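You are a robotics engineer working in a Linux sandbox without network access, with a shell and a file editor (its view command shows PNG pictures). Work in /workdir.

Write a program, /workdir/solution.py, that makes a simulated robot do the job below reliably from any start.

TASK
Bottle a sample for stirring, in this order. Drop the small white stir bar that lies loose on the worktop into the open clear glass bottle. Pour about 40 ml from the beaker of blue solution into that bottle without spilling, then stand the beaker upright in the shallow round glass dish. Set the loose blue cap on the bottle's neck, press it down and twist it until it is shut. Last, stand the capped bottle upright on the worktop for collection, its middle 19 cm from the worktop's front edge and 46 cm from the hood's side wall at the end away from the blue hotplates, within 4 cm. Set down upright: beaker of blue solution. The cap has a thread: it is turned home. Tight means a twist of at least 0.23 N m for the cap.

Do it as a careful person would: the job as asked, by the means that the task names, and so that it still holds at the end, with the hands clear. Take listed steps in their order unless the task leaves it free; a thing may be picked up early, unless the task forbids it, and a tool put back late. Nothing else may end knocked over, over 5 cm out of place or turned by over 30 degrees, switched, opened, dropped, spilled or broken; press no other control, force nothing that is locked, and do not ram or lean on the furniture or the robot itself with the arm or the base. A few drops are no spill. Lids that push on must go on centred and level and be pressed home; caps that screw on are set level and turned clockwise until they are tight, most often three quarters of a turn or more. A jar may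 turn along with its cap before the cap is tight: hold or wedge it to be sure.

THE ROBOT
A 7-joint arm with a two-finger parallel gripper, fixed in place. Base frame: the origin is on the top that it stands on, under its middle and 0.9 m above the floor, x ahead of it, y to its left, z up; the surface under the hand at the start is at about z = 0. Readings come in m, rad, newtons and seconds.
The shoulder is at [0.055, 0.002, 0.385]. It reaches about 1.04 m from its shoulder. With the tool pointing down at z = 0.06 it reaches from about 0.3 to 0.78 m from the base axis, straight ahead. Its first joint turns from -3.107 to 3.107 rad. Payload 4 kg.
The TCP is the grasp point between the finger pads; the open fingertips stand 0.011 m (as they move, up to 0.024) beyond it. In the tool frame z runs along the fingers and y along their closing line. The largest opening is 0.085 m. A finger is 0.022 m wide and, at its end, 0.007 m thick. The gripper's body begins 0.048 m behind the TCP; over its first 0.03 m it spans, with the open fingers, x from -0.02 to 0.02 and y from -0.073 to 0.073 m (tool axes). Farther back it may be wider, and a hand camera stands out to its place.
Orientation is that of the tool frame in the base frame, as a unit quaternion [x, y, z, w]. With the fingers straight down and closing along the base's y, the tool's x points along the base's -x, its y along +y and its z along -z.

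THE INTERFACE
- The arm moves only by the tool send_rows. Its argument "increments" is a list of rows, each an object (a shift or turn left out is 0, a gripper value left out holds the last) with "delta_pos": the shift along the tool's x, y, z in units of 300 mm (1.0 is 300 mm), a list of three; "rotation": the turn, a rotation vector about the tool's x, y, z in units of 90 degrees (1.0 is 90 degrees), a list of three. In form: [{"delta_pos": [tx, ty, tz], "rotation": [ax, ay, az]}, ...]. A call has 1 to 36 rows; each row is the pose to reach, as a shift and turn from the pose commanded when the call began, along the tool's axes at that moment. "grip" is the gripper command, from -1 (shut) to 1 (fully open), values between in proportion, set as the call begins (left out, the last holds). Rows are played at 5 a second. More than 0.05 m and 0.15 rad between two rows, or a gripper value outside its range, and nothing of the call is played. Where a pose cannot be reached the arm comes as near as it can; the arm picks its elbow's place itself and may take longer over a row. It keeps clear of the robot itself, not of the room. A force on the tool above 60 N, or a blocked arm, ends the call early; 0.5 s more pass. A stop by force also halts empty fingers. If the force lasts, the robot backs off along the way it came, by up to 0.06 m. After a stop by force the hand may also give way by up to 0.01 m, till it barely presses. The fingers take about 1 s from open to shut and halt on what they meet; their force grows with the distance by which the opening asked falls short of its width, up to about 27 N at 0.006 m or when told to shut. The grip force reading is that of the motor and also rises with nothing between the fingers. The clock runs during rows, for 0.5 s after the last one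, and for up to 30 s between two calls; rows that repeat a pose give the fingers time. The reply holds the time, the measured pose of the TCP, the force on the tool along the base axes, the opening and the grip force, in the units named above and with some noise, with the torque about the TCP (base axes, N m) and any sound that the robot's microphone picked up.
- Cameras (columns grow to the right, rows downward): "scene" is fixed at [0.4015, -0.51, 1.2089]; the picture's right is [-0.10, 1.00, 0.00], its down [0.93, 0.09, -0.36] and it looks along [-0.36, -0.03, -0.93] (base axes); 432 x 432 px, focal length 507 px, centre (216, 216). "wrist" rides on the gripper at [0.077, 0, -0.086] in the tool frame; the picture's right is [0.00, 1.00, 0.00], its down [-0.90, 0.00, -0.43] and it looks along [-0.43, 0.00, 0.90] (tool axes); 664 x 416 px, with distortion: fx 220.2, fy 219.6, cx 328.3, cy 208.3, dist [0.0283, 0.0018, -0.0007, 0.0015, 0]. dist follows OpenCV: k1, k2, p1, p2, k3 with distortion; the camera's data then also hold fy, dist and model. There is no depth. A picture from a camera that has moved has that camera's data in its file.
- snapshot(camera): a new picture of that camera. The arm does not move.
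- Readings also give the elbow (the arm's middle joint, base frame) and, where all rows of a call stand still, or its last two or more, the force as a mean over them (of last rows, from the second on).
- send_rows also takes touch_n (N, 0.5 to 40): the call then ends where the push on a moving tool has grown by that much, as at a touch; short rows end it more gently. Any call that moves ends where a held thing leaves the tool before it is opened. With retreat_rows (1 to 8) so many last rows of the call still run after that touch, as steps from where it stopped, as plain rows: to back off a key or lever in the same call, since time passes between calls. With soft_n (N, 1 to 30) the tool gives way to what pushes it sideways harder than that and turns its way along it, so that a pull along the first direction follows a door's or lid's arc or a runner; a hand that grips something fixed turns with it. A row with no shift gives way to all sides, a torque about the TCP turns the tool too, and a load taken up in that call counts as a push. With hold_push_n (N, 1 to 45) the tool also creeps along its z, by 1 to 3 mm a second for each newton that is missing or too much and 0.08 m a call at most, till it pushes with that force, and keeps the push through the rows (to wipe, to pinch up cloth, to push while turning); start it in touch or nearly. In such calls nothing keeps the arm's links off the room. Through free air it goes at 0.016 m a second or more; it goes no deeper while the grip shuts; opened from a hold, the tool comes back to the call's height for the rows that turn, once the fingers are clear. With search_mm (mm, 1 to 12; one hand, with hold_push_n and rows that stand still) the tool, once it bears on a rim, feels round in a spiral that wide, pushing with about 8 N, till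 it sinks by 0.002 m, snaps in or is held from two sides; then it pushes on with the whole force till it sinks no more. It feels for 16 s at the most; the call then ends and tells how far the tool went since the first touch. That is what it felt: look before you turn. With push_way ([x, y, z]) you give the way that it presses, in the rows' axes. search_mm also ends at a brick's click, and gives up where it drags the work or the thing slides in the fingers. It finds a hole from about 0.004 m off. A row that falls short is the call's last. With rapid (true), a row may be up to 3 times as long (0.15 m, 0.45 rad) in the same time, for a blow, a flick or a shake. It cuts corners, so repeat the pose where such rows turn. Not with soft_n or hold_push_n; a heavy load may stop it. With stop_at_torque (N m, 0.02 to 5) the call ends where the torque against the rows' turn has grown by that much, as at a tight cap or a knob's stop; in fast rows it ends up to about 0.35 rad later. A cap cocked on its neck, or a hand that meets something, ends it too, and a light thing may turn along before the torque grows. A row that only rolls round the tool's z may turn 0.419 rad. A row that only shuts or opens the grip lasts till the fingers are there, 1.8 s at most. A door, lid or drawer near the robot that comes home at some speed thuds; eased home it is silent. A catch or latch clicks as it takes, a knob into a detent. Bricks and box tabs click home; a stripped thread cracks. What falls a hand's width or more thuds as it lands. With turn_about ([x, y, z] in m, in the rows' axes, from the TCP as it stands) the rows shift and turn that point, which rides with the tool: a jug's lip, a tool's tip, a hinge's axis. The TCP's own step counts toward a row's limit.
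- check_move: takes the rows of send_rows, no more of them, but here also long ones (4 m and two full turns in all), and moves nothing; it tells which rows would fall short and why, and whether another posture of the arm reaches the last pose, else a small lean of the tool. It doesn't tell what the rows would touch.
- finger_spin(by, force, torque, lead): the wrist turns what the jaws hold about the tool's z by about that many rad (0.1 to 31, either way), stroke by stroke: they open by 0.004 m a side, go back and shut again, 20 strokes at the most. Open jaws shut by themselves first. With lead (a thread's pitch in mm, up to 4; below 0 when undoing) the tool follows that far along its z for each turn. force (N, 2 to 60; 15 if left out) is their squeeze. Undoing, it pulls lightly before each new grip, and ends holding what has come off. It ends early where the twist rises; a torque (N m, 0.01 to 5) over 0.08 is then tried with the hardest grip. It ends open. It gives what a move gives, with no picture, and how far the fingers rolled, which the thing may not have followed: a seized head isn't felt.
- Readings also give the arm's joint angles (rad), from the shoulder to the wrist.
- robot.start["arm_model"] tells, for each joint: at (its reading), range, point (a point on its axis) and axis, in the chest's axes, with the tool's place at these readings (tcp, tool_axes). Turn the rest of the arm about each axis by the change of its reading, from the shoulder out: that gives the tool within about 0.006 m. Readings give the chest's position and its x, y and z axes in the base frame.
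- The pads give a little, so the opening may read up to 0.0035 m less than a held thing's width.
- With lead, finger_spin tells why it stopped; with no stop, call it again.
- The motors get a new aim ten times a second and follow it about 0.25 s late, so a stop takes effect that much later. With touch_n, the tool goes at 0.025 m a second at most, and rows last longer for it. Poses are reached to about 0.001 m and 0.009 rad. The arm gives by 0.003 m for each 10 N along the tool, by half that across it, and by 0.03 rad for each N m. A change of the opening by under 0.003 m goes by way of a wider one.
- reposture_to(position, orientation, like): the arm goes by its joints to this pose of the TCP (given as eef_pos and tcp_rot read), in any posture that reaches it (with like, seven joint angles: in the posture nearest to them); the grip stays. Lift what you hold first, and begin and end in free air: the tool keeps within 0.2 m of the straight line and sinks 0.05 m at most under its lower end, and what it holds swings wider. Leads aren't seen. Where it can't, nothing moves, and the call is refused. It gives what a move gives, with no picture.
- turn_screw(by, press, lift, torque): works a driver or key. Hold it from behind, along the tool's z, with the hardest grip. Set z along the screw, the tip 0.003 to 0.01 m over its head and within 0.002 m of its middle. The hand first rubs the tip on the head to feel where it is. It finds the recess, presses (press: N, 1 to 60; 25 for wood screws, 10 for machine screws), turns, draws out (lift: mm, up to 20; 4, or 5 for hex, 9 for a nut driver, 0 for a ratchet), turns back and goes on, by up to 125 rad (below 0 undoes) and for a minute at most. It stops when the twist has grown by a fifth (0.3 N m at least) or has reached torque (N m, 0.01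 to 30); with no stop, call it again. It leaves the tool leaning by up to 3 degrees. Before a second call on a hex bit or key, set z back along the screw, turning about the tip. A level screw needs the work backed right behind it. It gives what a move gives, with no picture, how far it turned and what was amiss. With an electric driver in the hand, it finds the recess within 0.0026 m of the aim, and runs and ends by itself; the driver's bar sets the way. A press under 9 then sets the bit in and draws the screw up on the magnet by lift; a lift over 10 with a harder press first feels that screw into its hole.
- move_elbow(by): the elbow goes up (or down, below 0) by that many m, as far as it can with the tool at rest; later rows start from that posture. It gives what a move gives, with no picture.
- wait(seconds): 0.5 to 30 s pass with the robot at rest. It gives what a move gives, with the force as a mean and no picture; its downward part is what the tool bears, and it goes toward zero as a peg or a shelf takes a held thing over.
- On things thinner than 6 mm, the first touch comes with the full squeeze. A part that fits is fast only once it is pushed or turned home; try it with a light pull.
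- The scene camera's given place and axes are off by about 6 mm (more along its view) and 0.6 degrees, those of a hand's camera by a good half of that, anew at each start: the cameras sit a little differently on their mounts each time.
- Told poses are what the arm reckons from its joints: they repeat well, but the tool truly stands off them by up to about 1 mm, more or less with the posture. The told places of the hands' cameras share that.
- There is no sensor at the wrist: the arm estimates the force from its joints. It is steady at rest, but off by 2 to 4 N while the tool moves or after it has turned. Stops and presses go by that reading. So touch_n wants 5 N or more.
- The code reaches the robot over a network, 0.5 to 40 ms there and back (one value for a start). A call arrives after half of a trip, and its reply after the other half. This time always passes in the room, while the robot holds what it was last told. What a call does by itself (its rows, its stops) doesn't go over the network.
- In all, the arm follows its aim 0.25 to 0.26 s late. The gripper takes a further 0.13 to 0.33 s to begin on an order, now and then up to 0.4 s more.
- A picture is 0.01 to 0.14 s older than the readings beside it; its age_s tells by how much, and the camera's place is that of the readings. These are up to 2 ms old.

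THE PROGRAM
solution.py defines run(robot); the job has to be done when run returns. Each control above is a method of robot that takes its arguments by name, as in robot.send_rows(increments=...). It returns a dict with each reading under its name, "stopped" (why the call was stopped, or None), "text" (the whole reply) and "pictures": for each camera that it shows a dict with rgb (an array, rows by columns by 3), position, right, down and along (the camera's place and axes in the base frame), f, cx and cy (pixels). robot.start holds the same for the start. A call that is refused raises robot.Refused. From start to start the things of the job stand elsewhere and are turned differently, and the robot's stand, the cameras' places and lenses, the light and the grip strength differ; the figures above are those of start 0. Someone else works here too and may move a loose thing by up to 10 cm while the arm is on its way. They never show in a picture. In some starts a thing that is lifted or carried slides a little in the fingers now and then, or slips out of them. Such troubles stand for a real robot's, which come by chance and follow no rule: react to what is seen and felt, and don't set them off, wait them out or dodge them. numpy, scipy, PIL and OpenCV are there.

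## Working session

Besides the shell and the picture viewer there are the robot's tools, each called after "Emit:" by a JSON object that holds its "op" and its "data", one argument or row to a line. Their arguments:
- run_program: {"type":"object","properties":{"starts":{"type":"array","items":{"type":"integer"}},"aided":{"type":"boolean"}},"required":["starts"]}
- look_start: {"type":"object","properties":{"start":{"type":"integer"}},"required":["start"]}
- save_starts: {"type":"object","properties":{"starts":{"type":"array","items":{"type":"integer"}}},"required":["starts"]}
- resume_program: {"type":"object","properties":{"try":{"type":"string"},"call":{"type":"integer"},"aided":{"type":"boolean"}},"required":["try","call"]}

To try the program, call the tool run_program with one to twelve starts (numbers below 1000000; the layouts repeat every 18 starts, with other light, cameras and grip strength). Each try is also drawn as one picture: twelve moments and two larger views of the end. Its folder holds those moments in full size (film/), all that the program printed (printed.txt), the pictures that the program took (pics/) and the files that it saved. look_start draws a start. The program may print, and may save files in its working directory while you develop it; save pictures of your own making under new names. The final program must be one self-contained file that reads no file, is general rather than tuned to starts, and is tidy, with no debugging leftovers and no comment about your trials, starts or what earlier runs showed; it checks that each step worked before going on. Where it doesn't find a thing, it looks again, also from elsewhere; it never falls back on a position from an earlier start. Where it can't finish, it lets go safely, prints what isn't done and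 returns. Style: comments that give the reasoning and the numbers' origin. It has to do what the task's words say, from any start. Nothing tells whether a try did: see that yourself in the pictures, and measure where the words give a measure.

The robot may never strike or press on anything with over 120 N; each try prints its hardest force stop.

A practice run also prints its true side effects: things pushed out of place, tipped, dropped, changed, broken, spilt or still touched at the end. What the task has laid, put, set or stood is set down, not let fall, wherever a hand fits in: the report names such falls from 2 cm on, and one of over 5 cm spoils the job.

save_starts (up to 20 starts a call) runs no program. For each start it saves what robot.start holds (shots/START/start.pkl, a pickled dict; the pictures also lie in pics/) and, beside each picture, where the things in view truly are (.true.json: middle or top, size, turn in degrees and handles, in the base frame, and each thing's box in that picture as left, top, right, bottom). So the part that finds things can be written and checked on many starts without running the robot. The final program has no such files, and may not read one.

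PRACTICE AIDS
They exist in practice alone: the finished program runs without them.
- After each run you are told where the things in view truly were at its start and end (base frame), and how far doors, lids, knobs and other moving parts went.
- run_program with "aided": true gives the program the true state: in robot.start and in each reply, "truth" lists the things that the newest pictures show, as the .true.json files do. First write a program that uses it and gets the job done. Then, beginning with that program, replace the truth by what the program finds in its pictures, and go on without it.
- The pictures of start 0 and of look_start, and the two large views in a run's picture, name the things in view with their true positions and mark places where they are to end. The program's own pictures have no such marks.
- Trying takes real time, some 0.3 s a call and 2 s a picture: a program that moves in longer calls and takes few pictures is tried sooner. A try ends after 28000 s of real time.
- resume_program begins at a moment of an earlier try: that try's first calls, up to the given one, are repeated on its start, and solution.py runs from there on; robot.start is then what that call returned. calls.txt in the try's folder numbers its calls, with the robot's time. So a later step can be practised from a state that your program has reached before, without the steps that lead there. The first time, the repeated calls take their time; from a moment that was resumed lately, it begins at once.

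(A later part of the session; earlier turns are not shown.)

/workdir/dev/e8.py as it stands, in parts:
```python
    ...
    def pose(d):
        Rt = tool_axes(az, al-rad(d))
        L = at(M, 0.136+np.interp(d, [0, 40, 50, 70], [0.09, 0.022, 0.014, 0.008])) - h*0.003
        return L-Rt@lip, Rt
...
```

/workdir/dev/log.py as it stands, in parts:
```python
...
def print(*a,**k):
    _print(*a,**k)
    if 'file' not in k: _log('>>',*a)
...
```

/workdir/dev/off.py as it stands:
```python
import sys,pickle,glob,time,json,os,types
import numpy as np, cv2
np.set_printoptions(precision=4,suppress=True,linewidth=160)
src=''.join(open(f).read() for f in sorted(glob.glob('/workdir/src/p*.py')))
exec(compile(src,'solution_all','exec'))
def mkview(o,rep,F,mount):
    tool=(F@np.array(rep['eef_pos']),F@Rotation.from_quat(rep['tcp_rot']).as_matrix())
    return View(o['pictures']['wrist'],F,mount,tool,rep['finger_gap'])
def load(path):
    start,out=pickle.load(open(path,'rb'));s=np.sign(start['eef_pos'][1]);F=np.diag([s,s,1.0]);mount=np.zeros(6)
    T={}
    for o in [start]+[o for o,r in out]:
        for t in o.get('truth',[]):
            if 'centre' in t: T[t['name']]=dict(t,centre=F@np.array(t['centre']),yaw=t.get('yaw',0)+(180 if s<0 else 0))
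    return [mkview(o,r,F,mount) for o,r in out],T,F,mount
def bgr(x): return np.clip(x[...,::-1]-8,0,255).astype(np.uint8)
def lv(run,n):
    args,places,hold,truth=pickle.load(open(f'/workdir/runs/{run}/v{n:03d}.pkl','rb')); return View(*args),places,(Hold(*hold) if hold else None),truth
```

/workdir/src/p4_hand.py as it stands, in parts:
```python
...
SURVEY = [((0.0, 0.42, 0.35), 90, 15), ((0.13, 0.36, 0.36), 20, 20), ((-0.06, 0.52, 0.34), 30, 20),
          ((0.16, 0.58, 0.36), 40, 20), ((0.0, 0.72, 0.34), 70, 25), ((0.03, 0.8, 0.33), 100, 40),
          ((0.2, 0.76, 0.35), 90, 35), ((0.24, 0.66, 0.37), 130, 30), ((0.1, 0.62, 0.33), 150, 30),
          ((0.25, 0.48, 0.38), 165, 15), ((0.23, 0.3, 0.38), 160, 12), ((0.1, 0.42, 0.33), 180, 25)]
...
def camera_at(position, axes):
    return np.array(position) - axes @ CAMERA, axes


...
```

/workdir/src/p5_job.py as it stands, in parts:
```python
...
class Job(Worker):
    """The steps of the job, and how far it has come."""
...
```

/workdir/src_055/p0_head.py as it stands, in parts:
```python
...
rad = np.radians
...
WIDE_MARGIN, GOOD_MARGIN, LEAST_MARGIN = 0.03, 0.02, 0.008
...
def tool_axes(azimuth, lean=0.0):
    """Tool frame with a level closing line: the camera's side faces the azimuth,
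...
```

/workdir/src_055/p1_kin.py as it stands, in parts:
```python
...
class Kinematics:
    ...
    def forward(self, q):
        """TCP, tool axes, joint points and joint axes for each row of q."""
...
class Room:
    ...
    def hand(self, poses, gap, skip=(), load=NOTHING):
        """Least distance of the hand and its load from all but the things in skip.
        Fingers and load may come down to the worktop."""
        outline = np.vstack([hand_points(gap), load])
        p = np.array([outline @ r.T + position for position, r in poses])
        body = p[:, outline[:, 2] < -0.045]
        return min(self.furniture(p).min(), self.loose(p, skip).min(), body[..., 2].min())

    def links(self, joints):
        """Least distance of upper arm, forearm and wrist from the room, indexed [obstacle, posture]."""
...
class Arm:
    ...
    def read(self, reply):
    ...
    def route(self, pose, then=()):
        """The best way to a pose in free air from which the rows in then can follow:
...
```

Emit:
{"op": "run_program", "data": {
  "starts": [412,413,414,415,416,417,418,419,420,421,422,423]
}}

```text
start 412: the program ran to its end; ended at 561 s after 274 calls; force stops 0; side effects: none; picture: runs/057_start412/film.png
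truly, at the start (base frame, m): long stir bar middle [0.041, 0.433, 0.005], turned -88.0 degrees; sample bottle middle [0.017, 0.561, 0.068], turned -170.0 degrees; beaker of blue solution middle [0.134, 0.595, 0.038], turned -40.0 degrees; glass dish middle [-0.002, 0.838, 0.007], turned 29.0 degrees; hood worktop front top [0.015, 0.46, 0.0], turned -90.0 degrees; measuring cylinder middle [0.47, 0.32, 0.125], turned -90.0 degrees; test tube middle [0.458, 0.458, 0.079], turned 107.0 degrees; test tube middle [0.488, 0.428, 0.079], turned 144.0 degrees; lab beaker middle [0.21, 0.31, 0.048], turned -50.0 degrees; conical flask middle [0.21, 0.43, 0.073], turned -90.0 degrees; small funnel middle [0.33, 0.43, 0.048], turned -90.0 degrees; test tube middle [0.49, 0.488, 0.079], turned 108.0 degrees; test tube middle [0.458, 0.519, 0.079], turned 119.0 degrees; beaker of water middle [0.21, 0.2, 0.048], turned -90.0 degrees; foam lid middle [0.45, 0.12, 0.091], turned -90.0 degrees; kitchen tongs middle [0.35, 0.224, 0.015], turned -90.0 degrees
truly, at the end (base frame, m): sample bottle middle [0.021, 0.654, 0.068], turned -93.0 degrees; beaker of blue solution middle [-0.003, 0.838, 0.042], turned -30.0 degrees; glass dish middle [-0.002, 0.838, 0.007], turned 29.0 degrees; hood worktop front top [0.015, 0.46, 0.0], turned -90.0 degrees; cap middle [0.021, 0.654, 0.129], turned -86.0 degrees; teaspoon middle [0.18, 0.8, 0.007], turned -85.0 degrees; conical flask middle [0.21, 0.43, 0.073], turned -90.0 degrees; digital scale tare button middle [0.174, 0.915, 0.019], slid to -0.0 (shut 0.0, open 0.002); sponge middle [0.325, 0.685, 0.016]; cork ring middle [0.335, 0.57, 0.015], turned -90.0 degrees; small funnel middle [0.33, 0.43, 0.048], turned -90.0 degrees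; lab beaker middle [0.21, 0.31, 0.048], turned -50.0 degrees; bottle cap middle [0.45, 0.665, 0.127], turned -104.0 degrees; digital scale middle [0.26, 0.97, 0.009], turned -90.0 degrees
truly, parts that move: water valve turns from 0 (shut) to 180 (open) degrees: 0 at the start, 0 to 0 on the way, 0 at the end; digital scale tare button slides from 0 (shut) to 2 (open) mm: -0 at the start, -0 to -0 on the way, -0 at the end; hood fan switch turns from -11 (shut) to 11 (open) degrees: 11 at the start, 11 to 11 on the way, 11 at the end; hood light switch turns from -11 (shut) to 11 (open) degrees: 11 at the start, 11 to 11 on the way, 11 at the end
Next: drop the stir bar into the bottle.
Next: pour 40 ml into the bottle.
Next: stand the beaker in the dish.
Next: set the cap on the bottle.
Next: tighten the cap.
Next: stand the bottle at its place.
Next: see that bottle and bar are at rest.
Done, with 41 ml poured.
clock 552.9 looks 64 real 1779 cpu 93

start 413: the simulator could not run this start; take another

start 414: the program ran to its end; ended at 745 s after 398 calls; force stops 0; side effects: none; picture: runs/057_start414/film.png
truly, at the start (base frame, m): long stir bar middle [-0.096, -0.405, 0.005], turned -52.0 degrees; sample bottle middle [0.001, -0.498, 0.068], turned 71.0 degrees; beaker of blue solution middle [-0.103, -0.641, 0.038], turned -70.0 degrees; glass dish middle [0.051, -0.802, 0.007], turned -54.0 degrees; hood worktop front top [-0.015, -0.41, 0.0], turned 90.0 degrees; cap middle [-0.01, -0.62, 0.013], turned 90.0 degrees
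truly, at the end (base frame, m): sample bottle middle [-0.018, -0.607, 0.068], turned 149.0 degrees; beaker of blue solution middle [0.051, -0.804, 0.042], turned 30.0 degrees; glass dish middle [0.051, -0.802, 0.007], turned -54.0 degrees; hood worktop front top [-0.015, -0.41, 0.0], turned 90.0 degrees; cap middle [-0.018, -0.607, 0.129], turned 92.0 degrees; teaspoon middle [-0.18, -0.75, 0.007], turned 95.0 degrees; conical flask middle [-0.21, -0.38, 0.073], turned 90.0 degrees; jar lid middle [-0.31, -0.775, 0.09], turned 90.0 degrees; digital scale tare button middle [-0.174, -0.865, 0.019], slid to -0.0 (shut 0.0, open 0.002); sponge middle [-0.325, -0.635, 0.016]; salt jar middle [-0.31, -0.775, 0.047], turned 90.0 degrees; cork ring middle [-0.335, -0.52, 0.015], turned 90.0 degrees; small funnel middle [-0.33, -0.38, 0.048], turned 90.0 degrees; lab beaker middle [-0.21, -0.26, 0.048], turned 130.0 degrees; bottle cap middle [-0.45, -0.615, 0.127], turned 76.0 degrees; digital scale middle [-0.26, -0.92, 0.009], turned 90.0 degrees
truly, parts that move: water valve turns from 0 (shut) to 180 (open) degrees: 0 at the start, 0 to 0 on the way, 0 at the end; digital scale tare button slides from 0 (shut) to 2 (open) mm: -0 at the start, -0 to -0 on the way, -0 at the end; hood fan switch turns from -11 (shut) to 11 (open) degrees: 11 at the start, 11 to 11 on the way, 11 at the end; hood light switch turns from -11 (shut) to 11 (open) degrees: 11 at the start, 11 to 11 on the way, 11 at the end; dial turns from 0 (shut) to 355 (open) degrees: 0 at the start, 0 to 0 on the way, 0 at the end
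Next: drop the stir bar into the bottle.
Next: pour 40 ml into the bottle.
Trouble: there is no clear way to the bottle with the beaker.
Next: pour 40 ml into the bottle.
Trouble: the arm was stopped: stopped in row 9: the held thing left the tool; the commanded pose is now the measured one.
Next: pour 40 ml into the bottle.
Next: stand the beaker in the dish.
Next: set the cap on the bottle.
Next: tighten the cap.
Next: stand the bottle at its place.
Next: see that bottle and bar are at rest.
Done, with 40 ml poured.
clock 736.5 looks 103 real 1512 cpu 88

start 415: the simulator could not run this start; take another

start 416: the program ran to its end; ended at 438 s after 244 calls; force stops 0; side effects: none; picture: runs/057_start416/film.png
truly, at the start (base frame, m): long stir bar middle [0.031, 0.253, 0.005], turned 60.0 degrees; sample bottle middle [0.007, 0.481, 0.068], turned -127.0 degrees; beaker of blue solution middle [0.002, 0.674, 0.038], turned -105.0 degrees; glass dish middle [0.059, 0.806, 0.007], turned 95.0 degrees; hood worktop front top [0.015, 0.36, 0.0], turned -90.0 degrees; cap middle [0.01, 0.57, 0.013], turned -90.0 degrees
truly, at the end (base frame, m): sample bottle middle [0.02, 0.554, 0.068], turned 6.0 degrees; beaker of blue solution middle [0.058, 0.807, 0.042], turned -120.0 degrees; glass dish middle [0.059, 0.806, 0.007], turned 95.0 degrees; hood worktop front top [0.015, 0.36, 0.0], turned -90.0 degrees; cap middle [0.02, 0.554, 0.129], turned -29.0 degrees; teaspoon middle [0.18, 0.7, 0.007], turned -85.0 degrees; conical flask middle [0.21, 0.33, 0.073], turned -90.0 degrees; jar lid middle [0.31, 0.725, 0.09], turned -90.0 degrees; digital scale tare button middle [0.174, 0.815, 0.019], slid to -0.0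 (shut 0.0, open 0.002); sponge middle [0.325, 0.585, 0.016]; salt jar middle [0.31, 0.725, 0.047], turned -90.0 degrees; cork ring middle [0.335, 0.47, 0.015], turned -90.0 degrees; small funnel middle [0.33, 0.33, 0.048], turned -90.0 degrees; lab beaker middle [0.21, 0.21, 0.048], turned -50.0 degrees; digital scale middle [0.26, 0.87, 0.009], turned -90.0 degrees
truly, parts that move: water valve turns from 0 (shut) to 180 (open) degrees: 0 at the start, 0 to 0 on the way, 0 at the end; digital scale tare button slides from 0 (shut) to 2 (open) mm: -0 at the start, -0 to -0 on the way, -0 at the end; hood fan switch turns from -11 (shut) to 11 (open) degrees: 11 at the start, 11 to 11 on the way, 11 at the end; hood light switch turns from -11 (shut) to 11 (open) degrees: 11 at the start, 11 to 11 on the way, 11 at the end; dial turns from 0 (shut) to 355 (open) degrees: 0 at the start, 0 to 0 on the way, 0 at the end; nitrogen valve turns from 0 (shut) to 180 (open) degrees: 0 at the start, 0 to 0 on the way, 0 at the end
Next: drop the stir bar into the bottle.
Next: pour 40 ml into the bottle.
Next: stand the beaker in the dish.
Next: set the cap on the bottle.
Next: tighten the cap.
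Next: stand the bottle at its place.
Next: see that bottle and bar are at rest.
Done, with 41 ml poured.
clock 430.3 looks 58 real 1351 cpu 47

start 417: the program ran to its end; ended at 636 s after 346 calls; force stops 0; side effects: none; picture: runs/057_start417/film.png
truly, at the start (base frame, m): long stir bar middle [0.136, 0.348, 0.005], turned -163.0 degrees; sample bottle middle [0.021, 0.503, 0.068], turned -109.0 degrees; beaker of blue solution middle [-0.077, 0.494, 0.038], turned 111.0 degrees; glass dish middle [0.007, 0.87, 0.007], turned 126.0 degrees; hood worktop front top [0.015, 0.41, 0.0], turned -90.0 degrees
truly, at the end (base frame, m): sample bottle middle [0.019, 0.604, 0.068], turned 96.0 degrees; beaker of blue solution middle [0.005, 0.869, 0.042], turned -63.0 degrees; glass dish middle [0.007, 0.87, 0.007], turned 126.0 degrees; hood worktop front top [0.015, 0.41, 0.0], turned -90.0 degrees; cap middle [0.019, 0.604, 0.129], turned 43.0 degrees; teaspoon middle [0.18, 0.75, 0.007], turned -85.0 degrees; conical flask middle [0.21, 0.38, 0.073], turned -90.0 degrees; jar lid middle [0.31, 0.775, 0.09], turned -90.0 degrees; digital scale tare button middle [0.174, 0.865, 0.019], slid to -0.0 (shut 0.0, open 0.002); sponge middle [0.325, 0.635, 0.016]; salt jar middle [0.31, 0.775, 0.047], turned -90.0 degrees; cork ring middle [0.335, 0.52, 0.015], turned -90.0 degrees; small funnel middle [0.33, 0.38, 0.048], turned -90.0 degrees; lab beaker middle [0.21, 0.26, 0.048], turned -50.0 degrees; bottle cap middle [0.45, 0.615, 0.127], turned -104.0 degrees; digital scale middle [0.26, 0.92, 0.009], turned -90.0 degrees
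truly, parts that move: water valve turns from 0 (shut) to 180 (open) degrees: 0 at the start, 0 to 0 on the way, 0 at the end; digital scale tare button slides from 0 (shut) to 2 (open) mm: -0 at the start, -0 to -0 on the way, -0 at the end; hood fan switch turns from -11 (shut) to 11 (open) degrees: 11 at the start, 11 to 11 on the way, 11 at the end; hood light switch turns from -11 (shut) to 11 (open) degrees: 11 at the start, 11 to 11 on the way, 11 at the end; dial turns from 0 (shut) to 355 (open) degrees: 0 at the start, 0 to 0 on the way, 0 at the end; nitrogen valve turns from 0 (shut) to 180 (open) degrees: 0 at the start, 0 to 0 on the way, 0 at the end
Next: drop the stir bar into the bottle.
Trouble: the bar does not show in the bottle.
Next: pour 40 ml into the bottle.
Next: stand the beaker in the dish.
Next: set the cap on the bottle.
Next: tighten the cap.
Next: stand the bottle at its place.
Next: see that bottle and bar are at rest.
Done, with 40 ml poured.
clock 627.9 looks 83 real 1311 cpu 74

start 418: the program ran to its end; ended at 445 s after 236 calls; force stops 0; side effects: none; picture: runs/057_start418/film.png
truly, at the start (base frame, m): long stir bar middle [-0.01, 0.355, 0.005], turned -154.0 degrees; sample bottle middle [0.022, 0.483, 0.068], turned 29.0 degrees; beaker of blue solution middle [0.055, 0.814, 0.038], turned -81.0 degrees; glass dish middle [-0.061, 0.796, 0.007], turned 148.0 degrees; hood worktop front top [0.015, 0.41, 0.0], turned -90.0 degrees
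truly, at the end (base frame, m): sample bottle middle [0.021, 0.604, 0.068], turned -145.0 degrees; beaker of blue solution middle [-0.062, 0.796, 0.042], turned -121.0 degrees; glass dish middle [-0.061, 0.796, 0.007], turned 148.0 degrees; hood worktop front top [0.015, 0.41, 0.0], turned -90.0 degrees; cap middle [0.021, 0.604, 0.129], turned 23.0 degrees; teaspoon middle [0.18, 0.75, 0.007], turned -85.0 degrees; conical flask middle [0.21, 0.38, 0.073], turned -90.0 degrees; digital scale tare button middle [0.174, 0.865, 0.019], slid to -0.0 (shut 0.0, open 0.002); cork ring middle [0.335, 0.52, 0.015], turned -90.0 degrees; small funnel middle [0.33, 0.38, 0.048], turned -90.0 degrees; lab beaker middle [0.21, 0.26, 0.048], turned -50.0 degrees; digital scale middle [0.26, 0.92, 0.009], turned -90.0 degrees
truly, parts that move: water valve turns from 0 (shut) to 180 (open) degrees: 0 at the start, 0 to 0 on the way, 0 at the end; digital scale tare button slides from 0 (shut) to 2 (open) mm: -0 at the start, -0 to -0 on the way, -0 at the end; hood fan switch turns from -11 (shut) to 11 (open) degrees: 11 at the start, 11 to 11 on the way, 11 at the end; hood light switch turns from -11 (shut) to 11 (open) degrees: 11 at the start, 11 to 11 on the way, 11 at the end; dial turns from 0 (shut) to 355 (open) degrees: 0 at the start, 0 to 0 on the way, 0 at the end; nitrogen valve turns from 0 (shut) to 180 (open) degrees: 0 at the start, 0 to 0 on the way, 0 at the end
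Next: drop the stir bar into the bottle.
Trouble: the bar does not show in the bottle.
Next: pour 40 ml into the bottle.
Next: stand the beaker in the dish.
Next: set the cap on the bottle.
Next: tighten the cap.
Next: stand the bottle at its place.
Next: see that bottle and bar are at rest.
Done, with 39 ml poured.
clock 436.3 looks 65 real 988 cpu 61

start 419: the program ran to its end; ended at 595 s after 308 calls; force stops 0; side effects: none; picture: runs/057_start419/film.png
truly, at the start (base frame, m): long stir bar middle [0.039, -0.286, 0.005], turned -37.0 degrees; sample bottle middle [0.009, -0.49, 0.068], turned 158.0 degrees; beaker of blue solution middle [-0.097, -0.801, 0.038], turned 88.0 degrees; glass dish middle [0.03, -0.797, 0.007], turned 43.0 degrees; hood worktop front top [-0.015, -0.41, 0.0], turned 90.0 degrees
truly, at the end (base frame, m): sample bottle middle [-0.019, -0.604, 0.068], turned -165.0 degrees; beaker of blue solution middle [0.03, -0.797, 0.042], turned 60.0 degrees; glass dish middle [0.03, -0.797, 0.007], turned 43.0 degrees; hood worktop front top [-0.015, -0.41, 0.0], turned 90.0 degrees; cap middle [-0.019, -0.604, 0.129], turned 55.0 degrees; teaspoon middle [-0.18, -0.75, 0.007], turned 95.0 degrees; conical flask middle [-0.21, -0.38, 0.073], turned 90.0 degrees; jar lid middle [-0.31, -0.775, 0.09], turned 90.0 degrees; digital scale tare button middle [-0.174, -0.865, 0.019], slid to -0.0 (shut 0.0, open 0.002); sponge middle [-0.325, -0.635, 0.016]; salt jar middle [-0.31, -0.775, 0.047], turned 90.0 degrees; cork ring middle [-0.335, -0.52, 0.015], turned 90.0 degrees; small funnel middle [-0.33, -0.38, 0.048], turned 90.0 degrees; lab beaker middle [-0.21, -0.26, 0.048], turned 130.0 degrees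; digital scale middle [-0.26, -0.92, 0.009], turned 90.0 degrees
truly, parts that move: water valve turns from 0 (shut) to 180 (open) degrees: 0 at the start, 0 to 0 on the way, 0 at the end; digital scale tare button slides from 0 (shut) to 2 (open) mm: -0 at the start, -0 to -0 on the way, -0 at the end; hood fan switch turns from -11 (shut) to 11 (open) degrees: 11 at the start, 11 to 11 on the way, 11 at the end; hood light switch turns from -11 (shut) to 11 (open) degrees: 11 at the start, 11 to 11 on the way, 11 at the end; dial turns from 0 (shut) to 355 (open) degrees: 0 at the start, 0 to 0 on the way, 0 at the end; nitrogen valve turns from 0 (shut) to 180 (open) degrees: 0 at the start, 0 to 0 on the way, 0 at the end
Next: drop the stir bar into the bottle.
Next: pour 40 ml into the bottle.
Next: stand the beaker in the dish.
Next: set the cap on the bottle.
Next: tighten the cap.
Next: stand the bottle at its place.
Next: see that bottle and bar are at rest.
Done, with 40 ml poured.
clock 587.2 looks 65 real 2111 cpu 65

start 420: the program ran to its end; ended at 36 s after 5 calls; force stops 0; side effects: vent tap is still touched; picture: runs/057_start420/film.png
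truly, at the start (base frame, m): long stir bar middle [-0.037, 0.408, 0.005], turned 81.0 degrees; sample bottle middle [0.031, 0.496, 0.068], turned 170.0 degrees; beaker of blue solution middle [0.058, 0.72, 0.038], turned -73.0 degrees; glass dish middle [-0.041, 0.772, 0.007], turned 178.0 degrees; hood worktop front top [0.015, 0.41, 0.0], turned -90.0 degrees
truly, at the end (base frame, m): long stir bar middle [-0.037, 0.408, 0.005], turned 81.0 degrees; sample bottle middle [0.031, 0.496, 0.068], turned 170.0 degrees; beaker of blue solution middle [0.058, 0.72, 0.038], turned -73.0 degrees; glass dish middle [-0.041, 0.772, 0.007], turned 178.0 degrees; hood worktop front top [0.015, 0.41, 0.0], turned -90.0 degrees
Trouble: the arm met something: the arm was blocked; the commanded pose is now the measured one.
Trouble: the arm met something: the arm was blocked (upper arm on something outside); the commanded pose is now the measured one.
Not done: drop the stir bar into the bottle; pour 40 ml into the bottle; stand the beaker in the dish; set the cap on the bottle; tighten the cap; stand the bottle at its place; see that bottle and bar are at rest.
clock 36.2 looks 0 real 79 cpu 29

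start 421: the program ran to its end; ended at 550 s after 288 calls; force stops 0; side effects: none; picture: runs/057_start421/film.png
truly, at the start (base frame, m): long stir bar middle [-0.101, 0.559, 0.005], turned -75.0 degrees; sample bottle middle [0.032, 0.562, 0.068], turned -82.0 degrees; beaker of blue solution middle [0.002, 0.781, 0.038], turned 143.0 degrees; glass dish middle [-0.047, 0.899, 0.007], turned -145.0 degrees; hood worktop front top [0.015, 0.46, 0.0], turned -90.0 degrees
truly, at the end (base frame, m): sample bottle middle [0.022, 0.653, 0.068], turned 51.0 degrees; beaker of blue solution middle [-0.047, 0.901, 0.042], turned -93.0 degrees; glass dish middle [-0.047, 0.899, 0.007], turned -145.0 degrees; hood worktop front top [0.015, 0.46, 0.0], turned -90.0 degrees; cap middle [0.022, 0.653, 0.129], turned -29.0 degrees; teaspoon middle [0.18, 0.8, 0.007], turned -85.0 degrees; conical flask middle [0.21, 0.43, 0.073], turned -90.0 degrees; jar lid middle [0.31, 0.825, 0.09], turned -90.0 degrees; digital scale tare button middle [0.174, 0.915, 0.019], slid to -0.0 (shut 0.0, open 0.002); sponge middle [0.325, 0.685, 0.016]; salt jar middle [0.31, 0.825, 0.047], turned -90.0 degrees; cork ring middle [0.335, 0.57, 0.015], turned -90.0 degrees; small funnel middle [0.33, 0.43, 0.048], turned -90.0 degrees; lab beaker middle [0.21, 0.31, 0.048], turned -50.0 degrees; bottle cap middle [0.45, 0.665, 0.127], turned -104.0 degrees; digital scale middle [0.26, 0.97, 0.009], turned -90.0 degrees
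truly, parts that move: water valve turns from 0 (shut) to 180 (open) degrees: 0 at the start, 0 to 0 on the way, 0 at the end; digital scale tare button slides from 0 (shut) to 2 (open) mm: -0 at the start, -0 to -0 on the way, -0 at the end; hood fan switch turns from -11 (shut) to 11 (open) degrees: 11 at the start, 11 to 11 on the way, 11 at the end; nitrogen valve turns from 0 (shut) to 180 (open) degrees: 0 at the start, 0 to 0 on the way, 0 at the end
Next: drop the stir bar into the bottle.
Next: pour 40 ml into the bottle.
Next: stand the beaker in the dish.
Next: set the cap on the bottle.
Next: tighten the cap.
Next: stand the bottle at its place.
Next: see that bottle and bar are at rest.
Done, with 43 ml poured.
clock 541.8 looks 68 real 1315 cpu 89

start 422: the program ran to its end; ended at 433 s after 231 calls; force stops 0; side effects: none; picture: runs/057_start422/film.png
truly, at the start (base frame, m): long stir bar middle [0.0, 0.289, 0.005], turned -51.0 degrees; sample bottle middle [0.031, 0.51, 0.068], turned -71.0 degrees; beaker of blue solution middle [-0.046, 0.715, 0.038], turned 78.0 degrees; glass dish middle [0.057, 0.827, 0.007], turned 14.0 degrees; hood worktop front top [0.015, 0.41, 0.0], turned -90.0 degrees; conical flask middle [0.21, 0.38, 0.073], turned -90.0 degrees; lab beaker middle [0.21, 0.26, 0.048], turned -50.0 degrees; small funnel middle [0.33, 0.38, 0.048], turned -90.0 degrees; test tube middle [0.458, 0.408, 0.079], turned 107.0 degrees; test tube middle [0.458, 0.468, 0.079], turned 119.0 degrees; test tube middle [0.454, 0.499, 0.079], turned 158.0 degrees; bottle cap middle [0.45, 0.615, 0.127], turned -104.0 degrees; cork ring middle [0.335, 0.52, 0.015], turned -90.0 degrees; test tube middle [0.454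, 0.529, 0.079], turned 158.0 degrees
truly, at the end (base frame, m): sample bottle middle [0.02, 0.604, 0.068], turned 91.0 degrees; beaker of blue solution middle [0.056, 0.827, 0.042], turned -30.0 degrees; glass dish middle [0.057, 0.827, 0.007], turned 14.0 degrees; hood worktop front top [0.015, 0.41, 0.0], turned -90.0 degrees; cap middle [0.02, 0.604, 0.129], turned 0.0 degrees; teaspoon middle [0.18, 0.75, 0.007], turned -85.0 degrees; conical flask middle [0.21, 0.38, 0.073], turned -90.0 degrees; digital scale tare button middle [0.174, 0.865, 0.019], slid to -0.0 (shut 0.0, open 0.002); salt jar middle [0.31, 0.775, 0.047], turned -90.0 degrees; cork ring middle [0.335, 0.52, 0.015], turned -90.0 degrees; small funnel middle [0.33, 0.38, 0.048], turned -90.0 degrees; lab beaker middle [0.21, 0.26, 0.048], turned -50.0 degrees; bottle cap middle [0.45, 0.615, 0.127], turned -104.0 degrees; digital scale middle [0.26, 0.92, 0.009], turned -90.0 degrees
truly, parts that move: water valve turns from 0 (shut) to 180 (open) degrees: 0 at the start, 0 to 0 on the way, 0 at the end; digital scale tare button slides from 0 (shut) to 2 (open) mm: -0 at the start, -0 to -0 on the way, -0 at the end; hood fan switch turns from -11 (shut) to 11 (open) degrees: 11 at the start, 11 to 11 on the way, 11 at the end; hood light switch turns from -11 (shut) to 11 (open) degrees: 11 at the start, 11 to 11 on the way, 11 at the end; dial turns from 0 (shut) to 355 (open) degrees: 0 at the start, 0 to 0 on the way, 0 at the end; nitrogen valve turns from 0 (shut) to 180 (open) degrees: 0 at the start, 0 to 0 on the way, 0 at the end
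Next: drop the stir bar into the bottle.
Next: pour 40 ml into the bottle.
Next: stand the beaker in the dish.
Next: set the cap on the bottle.
Next: tighten the cap.
Next: stand the bottle at its place.
Next: see that bottle and bar are at rest.
Done, with 41 ml poured.
clock 425.3 looks 59 real 1023 cpu 60

start 423: the simulator could not run this start; take another
```

```bash
cd /workdir && cat runs/057_start420/log.txt | cut -c1-330; cat runs/057_start420/calls.txt | cut -c1-200; ls runs/057_start420/film runs/057_start420/pics
```

```text
  0.0 [-0.2284, 0.2992, 0.3697] az180 l0 gap 0.0852 ff 0.0 F [0.0, 0.0, 0.0] Tz 0.0 q [2.278, 0.293, -0.077, 1.632, 0.023, 1.216, 0.784]
REPOSTURE [2.592, -0.101, -0.181, 2.07, 0.008, 1.382, 0.784]
  14.9 [-0.1078, 0.0662, 0.3777] az-155 l-10 gap 0.0852 ff 0.2 F [-1.3, 0.3, 1.1] Tz 0.14 q [2.513, -0.103, -0.253, 2.072, 0.003, 1.379, 0.798]
REPOSTURE [2.177, -1.166, -0.63, 2.232, 0.073, 0.956, 0.784]
  18.1 [-0.1284, 0.066, 0.5112] az-153 l4 gap 0.0852 ff 0.0 F [-2.0, -2.9, -0.4] Tz -0.62 the upper arm leant on something, up to 54 N stops so far: 1 stopped: the arm was blocked; the commanded pose is now the measured one q [2.234, -1.016, -0.627, 2.22, 0.12, 0.997, 0.71]
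FOUND {} {} mount [0.0, 0.0, 0.0, 0.0, 0.0, 0.0] goal None
>> Trouble: the arm met something: the arm was blocked; the commanded pose is now the measured one.
CALL empty_hand []
  19.1 [-0.1284, 0.066, 0.5112] az-153 l4 gap 0.0852 ff 0.0 F [-2.2, -2.8, -0.3] Tz -0.59 the upper arm leant on something, up to 11 N stops so far: 1 q [2.234, -1.016, -0.627, 2.22, 0.12, 0.997, 0.71]
  19.8 [-0.1284, 0.066, 0.5112] az-153 l4 gap 0.0852 ff 0.0 F [-2.4, -2.8, -0.2] Tz -0.6 the upper arm leant on something, up to 11 N stops so far: 1 q [2.234, -1.016, -0.627, 2.22, 0.12, 0.997, 0.71]
END empty_hand  0.0s
REPOSTURE [2.767, -0.831, 0.026, 2.187, -0.398, 0.87, 0.71]
  36.2 [-0.1349, 0.0638, 0.5094] az-153 l10 gap 0.0852 ff 0.2 F [-2.3, -1.0, -1.4] Tz -0.21 the upper arm leant on something, up to 64 N stops so far: 2 stopped: the arm was blocked (upper arm on something outside); the commanded pose is now the measured one q [2.269, -0.981, -0.565, 2.211, 0.075, 0.991, 0.696]
FOUND {} {} mount [0.0, 0.0, 0.0, 0.0, 0.0, 0.0] goal None
>> Trouble: the arm met something: the arm was blocked (upper arm on something outside); the commanded pose is now the measured one.
>> Not done: drop the stir bar into the bottle; pour 40 ml into the bottle; stand the beaker in the dish; set the cap on the bottle; tighten the cap; stand the bottle at its place; see that bottle and bar are at rest.
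1 14.9 s reposture_to
2 18.1 s reposture_to
3 19.1 s send_rows
4 19.8 s send_rows
5 36.2 s reposture_to
runs/057_start420/film:
00_0s.png
01_0s.png
02_15s.png
03_15s.png
04_15s.png
05_15s.png
06_36s.png
07_36s.png
08_36s.png
09_36s.png
10_36s.png
11_36s.png

runs/057_start420/pics:
000_scene.json
000_scene.png
000_wrist.json
000_wrist.png
```

View /workdir/runs/057_start420/film.png

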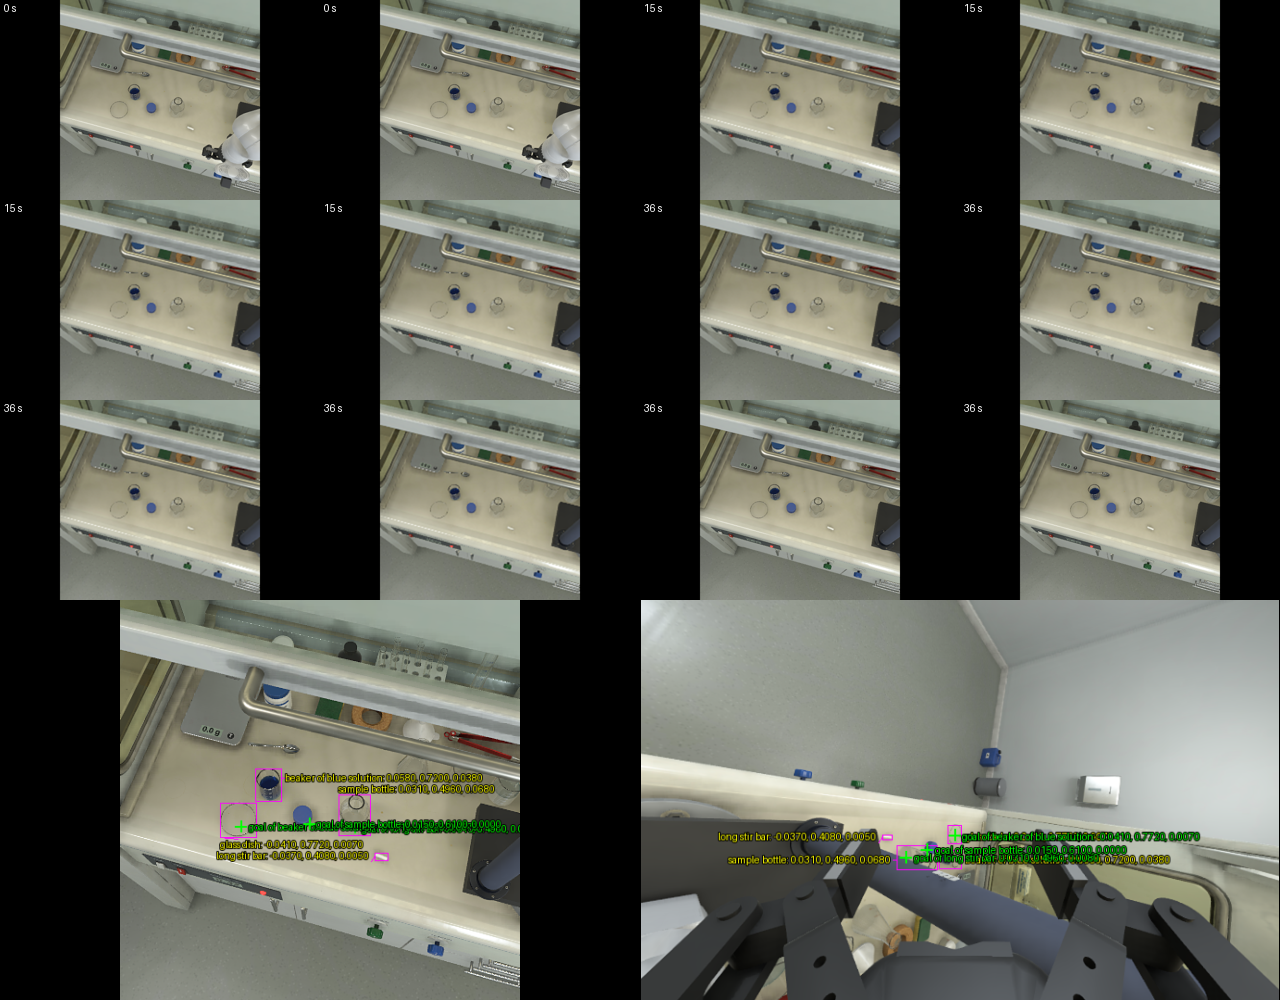

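```bash
cd /workdir && python3 - <<'E'
import json,glob,numpy as np,collections,pickle
D=collections.defaultdict(list)
for d in glob.glob('shots/*'):
    T=[t for g in glob.glob(d+'/pics/*.true.json') for t in json.load(open(g))['things']]
    w=[t for t in T if t['name']=='hood worktop front']
    if not w: continue
    w=np.array(w[0]['top']); sg=np.sign(w[1])
    for t in T:
        c=t.get('centre',t.get('top'))
        if c is None: continue
        c=np.array(c)*[sg,sg,1]; c[1]-=abs(w[1])-0.41
        if c[1]<0.2: D[t['name']].append((c.round(3).tolist(),t.get('size')))
for k,v in D.items(): print(k,len(v),v[0])
E
grep -h -o "truly, parts that move.*" runs/*/*.txt 2>/dev/null | head -1; grep -l REPOSTURE runs/*/log.txt | wc -l; sed -n 1,40p dev/tstart2.py
```

```text
beaker of water 62 ([0.21, 0.15, 0.048], [0.075, 0.071, 0.095])
kitchen tongs 20 ([0.35, 0.174, 0.015], [0.269, 0.045, 0.03])
foam lid 4 ([0.45, 0.07, 0.091], [0.17, 0.13, 0.045])
glass stopper 8 ([0.22, -0.06, 0.139], [0.04, 0.04, 0.051])
26
exec(open('/workdir/dev/off.py').read())
class R: pass
pose=camera_at(SURVEY[0][0],tool_axes(rad(SURVEY[0][1]),rad(SURVEY[0][2])))
for n,q1s in ((28,np.arange(0.2,2.6,0.2)),(29,-np.arange(0.2,2.9,0.2))):
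  for q1 in list(q1s)+[0.642]*(n==28):
    r=R(); r.start=pickle.load(open(f'/workdir/shots/{n}/start.pkl','rb'))
    j=Job(r); a=j.arm; a.q=np.array([q1,-0.579,-0.026,1.785,0.003,1.426,2.15]); p,rr,joints,_=a.kin.forward(a.q[None]); a.pose=a.aim=(p[0],rr[0])
    t=time.time(); m,stops=a.route(pose)
    print(n,'%.1f'%q1,np.round(p[0],2),"links %.3f hand %.3f route %.3f %d %.1fs"%(j.room.links(joints)[0],j.room.hand([a.pose],a.gap),m,len(stops),time.time()-t),[np.round(s[1],2).tolist() for s in stops][:1])
```

Emit:
{"op": "save_starts", "data": {
  "starts": [420]
}}

```text
shots/420: start.pkl, pics/000_scene.true.json, pics/000_wrist.true.json
```

```bash
cd /workdir && cat > /tmp/t.py <<'E'
exec(open('/workdir/dev/off.py').read())
class R: pass
r=R(); r.start=pickle.load(open('/workdir/shots/420/start.pkl','rb'))
j=Job(r); a=j.arm
for q in (a.q,[2.513, -0.103, -0.253, 2.072, 0.003, 1.379, 0.798],[2.234, -1.016, -0.627, 2.22, 0.12, 0.997, 0.71],[2.269, -0.981, -0.565, 2.211, 0.075, 0.991, 0.696]):
    p,rr,J,_=a.kin.forward(np.array([q])); print('tcp',p[0],'shoulder',J[0,1],'elbow',J[0,3],'wrist',J[0,5]); print('   links',j.room.links(J)[:,0],'hand',j.room.hand([(p[0],rr[0])],a.gap))
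print(a.kin.limits.T)
# all starts: joint angles and whether a direct route exists
poses=[camera_at(position, tool_axes(rad(azimuth), rad(lean))) for position, azimuth, lean in SURVEY]
out=[]
for d in sorted(glob.glob('shots/*'),key=lambda s:int(s[6:])):
    r=R(); r.start=pickle.load(open(d+'/start.pkl','rb')); j=Job(r); a=j.arm
    m=a.route(poses[0])[0]
    if m<LEAST_MARGIN: m=max(a.route(p)[0] for p in poses[1:])
    out.append((int(d[6:]),j.frame[0,0],m,a.q))
    if m<LEAST_MARGIN: print(d,j.frame[0,0],'%.3f'%m,a.q,a.pose[0],flush=True)
pickle.dump(out,open('/tmp/starts.pkl','wb')); print(len(out))
E
time python3 /tmp/t.py; grep -il "vent tap" shots/*/pics/*.true.json runs/*/printed.txt | head
```

```text
tcp [-0.2291  0.2987  0.3697] shoulder [0.0641 0.0034 0.3848] elbow [-0.0145  0.0955  0.7878] wrist [-0.2285  0.2986  0.6792]
   links [ 0.3286 -0.0607 -0.0185 -0.0272  0.0285  0.7214  0.4086  0.2836] hand 0.06
tcp [-0.1077  0.0656  0.3776] shoulder [0.0632 0.0043 0.3848] elbow [ 0.0996 -0.0219  0.8032] wrist [-0.1707  0.0814  0.6802]
   links [0.3324 0.0409 0.0765 0.0032 0.0558 0.9386 0.3394 0.2874] hand 0.04270342281498654
tcp [-0.1281  0.066   0.5106] shoulder [0.0642 0.0032 0.3848] elbow [ 0.2867 -0.2794  0.6033] wrist [ 0.0028 -0.1633  0.6722]
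   links [0.2824 0.2189 0.2763 0.0885 0.166  1.0854 0.1523 0.2374] hand 0.06
tcp [-0.1349  0.0639  0.5098] shoulder [0.0641 0.0034 0.3848] elbow [ 0.291  -0.2653  0.616 ] wrist [ 0.0081 -0.1469  0.6855]
   links [0.2856 0.2167 0.2556 0.0828 0.1631 1.0818 0.148  0.2406] hand 0.06
[[-3.0543 -2.1991 -3.0543  0.0349 -3.0543 -2.042  -3.0543]
 [ 3.0543  2.1991  3.0543  2.5307  3.0543  2.042   3.0543]]
shots/28 1.0 -0.031 [ 0.642 -0.579 -0.026  1.785  0.003  1.426  2.15 ] [0.2267 0.1339 0.5787]
shots/58 1.0 -0.057 [ 2.211  0.314 -0.291  1.604  0.094  1.237  0.621] [-0.2578  0.274   0.3737]
shots/111 1.0 -0.032 [ 0.572 -0.588 -0.058  1.82   0.01   1.417  2.107] [0.2283 0.1246 0.5657]
shots/420 1.0 -0.062 [ 2.278  0.293 -0.077  1.632  0.023  1.216  0.784] [-0.2284  0.2992  0.3697]
197
real	1m2.382s
user	1m1.327s
sys	0m1.044s
```

```bash
cd /workdir && ls -d runs/*start58 runs/*start28 runs/*start111; python3 - <<'E'
import cv2,numpy as np
a=[cv2.imread(f'shots/{s}/pics/000_{c}.png') for s in (420,58) for c in ('scene','wrist')]
a=[cv2.resize(x,(int(x.shape[1]*432/x.shape[0]),432)) for x in a]
cv2.imwrite('view/a.png',cv2.resize(np.vstack([np.hstack(a[:2]),np.hstack(a[2:])]),None,fx=1.2,fy=1.2))
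E
for d in runs/*start58; do echo $d; head -16 $d/log.txt 2>/dev/null| cut -c1-250; done
```

```text
runs/032_start28
runs/035_start28
runs/035_start58
runs/041_start111
runs/041_start58
runs/035_start58
  0.0 [-0.2578, 0.274, 0.3737] az180 l0 gap 0.0851 ff 0.0 F [0.0, 0.0, 0.0] Tz 0.0 q [2.211, 0.314, -0.291, 1.604, 0.094, 1.237, 0.621]
  5.0 [-0.2356, 0.2043, 0.3701] az-99 l-26 gap 0.0851 ff 0.1 F [-2.4, -1.5, 1.9] Tz -0.18 the forearm leant on something, up to 63 N stops so far: 1 stopped: the arm was blocked (forearm on something outside); the commanded pose is now the measured o
  8.1 [-0.2175, 0.2243, 0.3672] az-84 l-33 gap 0.0851 ff 0.0 F [-2.3, -1.6, 3.8] Tz -0.26 stops so far: 2 stopped: the arm was blocked (arm near the robot's body); the commanded pose is now the measured one q [2.485, 0.346, -0.649, 1.885, 0.787, 1.42
  12.4 [-0.2297, 0.2193, 0.3887] az-37 l-34 gap 0.0851 ff 0.1 F [-3.2, -1.8, 4.3] Tz -0.69 the upper arm leant on something, up to 83 N stops so far: 3 stopped: the arm was blocked (upper arm on something outside); the commanded pose is now the measu
  15.2 [-0.211, 0.2188, 0.3633] az-58 l-30 gap 0.0851 ff 0.0 F [-4.0, -3.0, 3.0] Tz -0.36 the forearm leant on something, up to 64 N stops so far: 4 stopped: the arm was blocked (forearm on something outside); the commanded pose is now the measured o
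  19.6 [-0.2103, 0.2314, 0.369] az-79 l-46 gap 0.0851 ff 0.0 F [-4.0, -0.7, 3.2] Tz -0.73 the upper arm leant on something, up to 78 N stops so far: 5 stopped: the arm was blocked (upper arm on something outside); the commanded pose is now the measur
  22.9 [-0.2468, 0.2408, 0.3801] az-84 l-55 gap 0.0851 ff 0.1 F [-4.3, -0.7, 4.1] Tz -0.8 the upper arm leant on something, up to 84 N stops so far: 6 stopped: the arm was blocked (upper arm on something outside); the commanded pose is now the measur
  26.7 [-0.166, 0.2228, 0.4694] az-40 l-53 gap 0.0851 ff 0.1 F [-3.0, -2.6, 4.0] Tz -0.55 the upper arm leant on something, up to 70 N stops so far: 7 stopped: the arm was blocked (upper arm on something outside); the commanded pose is now the measur
  29.4 [-0.1585, 0.2187, 0.4618] az-40 l-54 gap 0.0851 ff 0.1 F [-4.1, -1.9, 4.4] Tz -0.73 the upper arm leant on something, up to 80 N stops so far: 8 stopped: the arm was blocked (upper arm on something outside); the commanded pose is now the measu
  31.8 [-0.1807, 0.2423, 0.4803] az-44 l-64 gap 0.0851 ff 0.2 F [-3.2, -2.9, 3.8] Tz -0.46 the upper arm leant on something, up to 74 N stops so far: 9 stopped: the arm was blocked (upper arm on something outside); the commanded pose is now the measu
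  34.0 [-0.1773, 0.2507, 0.4644] az-50 l-62 gap 0.0851 ff 0.0 F [-1.2, -0.1, 2.8] Tz -0.53 the upper arm leant on something, up to 103 N stops so far: 10 stopped: the arm was blocked (upper arm on something outside); the commanded pose is now the mea
  36.0 [-0.1774, 0.2489, 0.4642] az-62 l-63 gap 0.0851 ff 0.1 F [-3.7, -1.3, 3.8] Tz -0.79 the upper arm leant on something, up to 69 N stops so far: 11 stopped: the arm was blocked (upper arm on something outside); the commanded pose is now the meas
  39.4 [-0.17, 0.2548, 0.4703] az-79 l-72 gap 0.0851 ff 0.0 F [-2.4, -1.2, 4.1] Tz -0.46 the upper arm leant on something, up to 83 N stops so far: 12 stopped: the arm was blocked (upper arm on something outside); the commanded pose is now the measur
  42.2 [-0.1601, 0.2687, 0.4736] az-98 l-77 gap 0.0851 ff 0.0 F [-3.8, -0.2, 3.2] Tz -0.74 the upper arm leant on something, up to 78 N stops so far: 13 stopped: the arm was blocked (upper arm on something outside); the commanded pose is now the meas
  45.0 [-0.1622, 0.2752, 0.4768] az-84 l-79 gap 0.0851 ff 0.0 F [-4.5, -0.8, 3.9] Tz -0.81 the upper arm leant on something, up to 80 N stops so far: 14 stopped: the arm was blocked (upper arm on something outside); the commanded pose is now the meas
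  47.6 [-0.1754, 0.2802, 0.493] az-95 l-81 gap 0.0851 ff 0.1 F [-2.3, -1.3, 3.5] Tz -0.48 the upper arm leant on something, up to 70 N stops so far: 15 stopped: the arm was blocked (upper arm on something outside); the commanded pose is now the measu
runs/041_start58
  0.0 [-0.2578, 0.274, 0.3737] az180 l0 gap 0.0851 ff 0.0 F [0.0, 0.0, 0.0] Tz 0.0 q [2.211, 0.314, -0.291, 1.604, 0.094, 1.237, 0.621]
  15.7 [-0.217, 0.2726, 0.3712] az-164 l-6 gap 0.0851 ff 0.1 F [-1.0, -0.2, 1.3] Tz -0.08 q [2.471, 0.103, -0.152, 1.943, 0.412, 0.949, 0.606]
  18.3 [-0.1441, 0.0052, 0.3657] az-160 l7 gap 0.0851 ff 0.0 F [-1.7, -0.1, -0.3] Tz -0.04 q [2.346, -0.447, -0.588, 2.26, -0.171, 1.065, 0.641]
  22.7 [-0.066, 0.0125, 0.6127] az94 l51 gap 0.0851 ff 0.1 F [0.4, 1.0, -3.4] Tz 0.24 q [2.18, -1.012, 0.841, 2.377, -0.866, 1.552, 0.88]
  24.2 [-0.0225, 0.032, 0.6452] az62 l39 gap 0.0851 ff 0.0 F [1.6, 0.6, -4.5] Tz 0.49 q [1.887, -1.14, 0.997, 2.423, -0.934, 1.546, 0.702]
  25.5 [0.0301, 0.1267, 0.6767] az41 l39 gap 0.0851 ff 0.0 F [0.9, 1.9, -4.1] Tz 0.43 q [1.785, -1.019, 0.99, 2.353, -1.035, 1.351, 0.798]
  27.3 [0.0386, 0.1755, 0.6398] az30 l40 gap 0.0851 ff 0.1 F [1.9, 1.9, -3.4] Tz 0.61 q [1.37, -0.944, 0.763, 2.374, -1.0, 1.244, 0.719]
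  28.4 [0.042, 0.1804, 0.6185] az27 l40 gap 0.0851 ff 0.1 F [2.9, 1.4, -3.7] Tz 0.74 q [1.23, -0.963, 0.702, 2.403, -0.965, 1.222, 0.689]
  33.7 [0.0198, 0.7001, 0.2698] az90 l15 gap 0.0851 ff 0.1 F [3.3, 1.0, -3.9] Tz 0.25 q [1.63, 0.864, -0.009, 0.997, 0.026, 1.021, -0.075]
  37.5 [0.0002, 0.3679, 0.2471] az90 l15 gap 0.0851 ff 0.1 F [3.3, 2.1, -4.3] Tz 0.32 q [1.299, 0.293, -0.571, 2.224, 0.517, 0.461, -0.698]
  38.4 [0.0002, 0.3682, 0.247] az90 l15 gap 0.0851 ff 0.0 F [3.0, 2.1, -4.5] Tz 0.33 q [1.297, 0.295, -0.572, 2.222, 0.515, 0.463, -0.696]
LOOK 1
>> views 1
```

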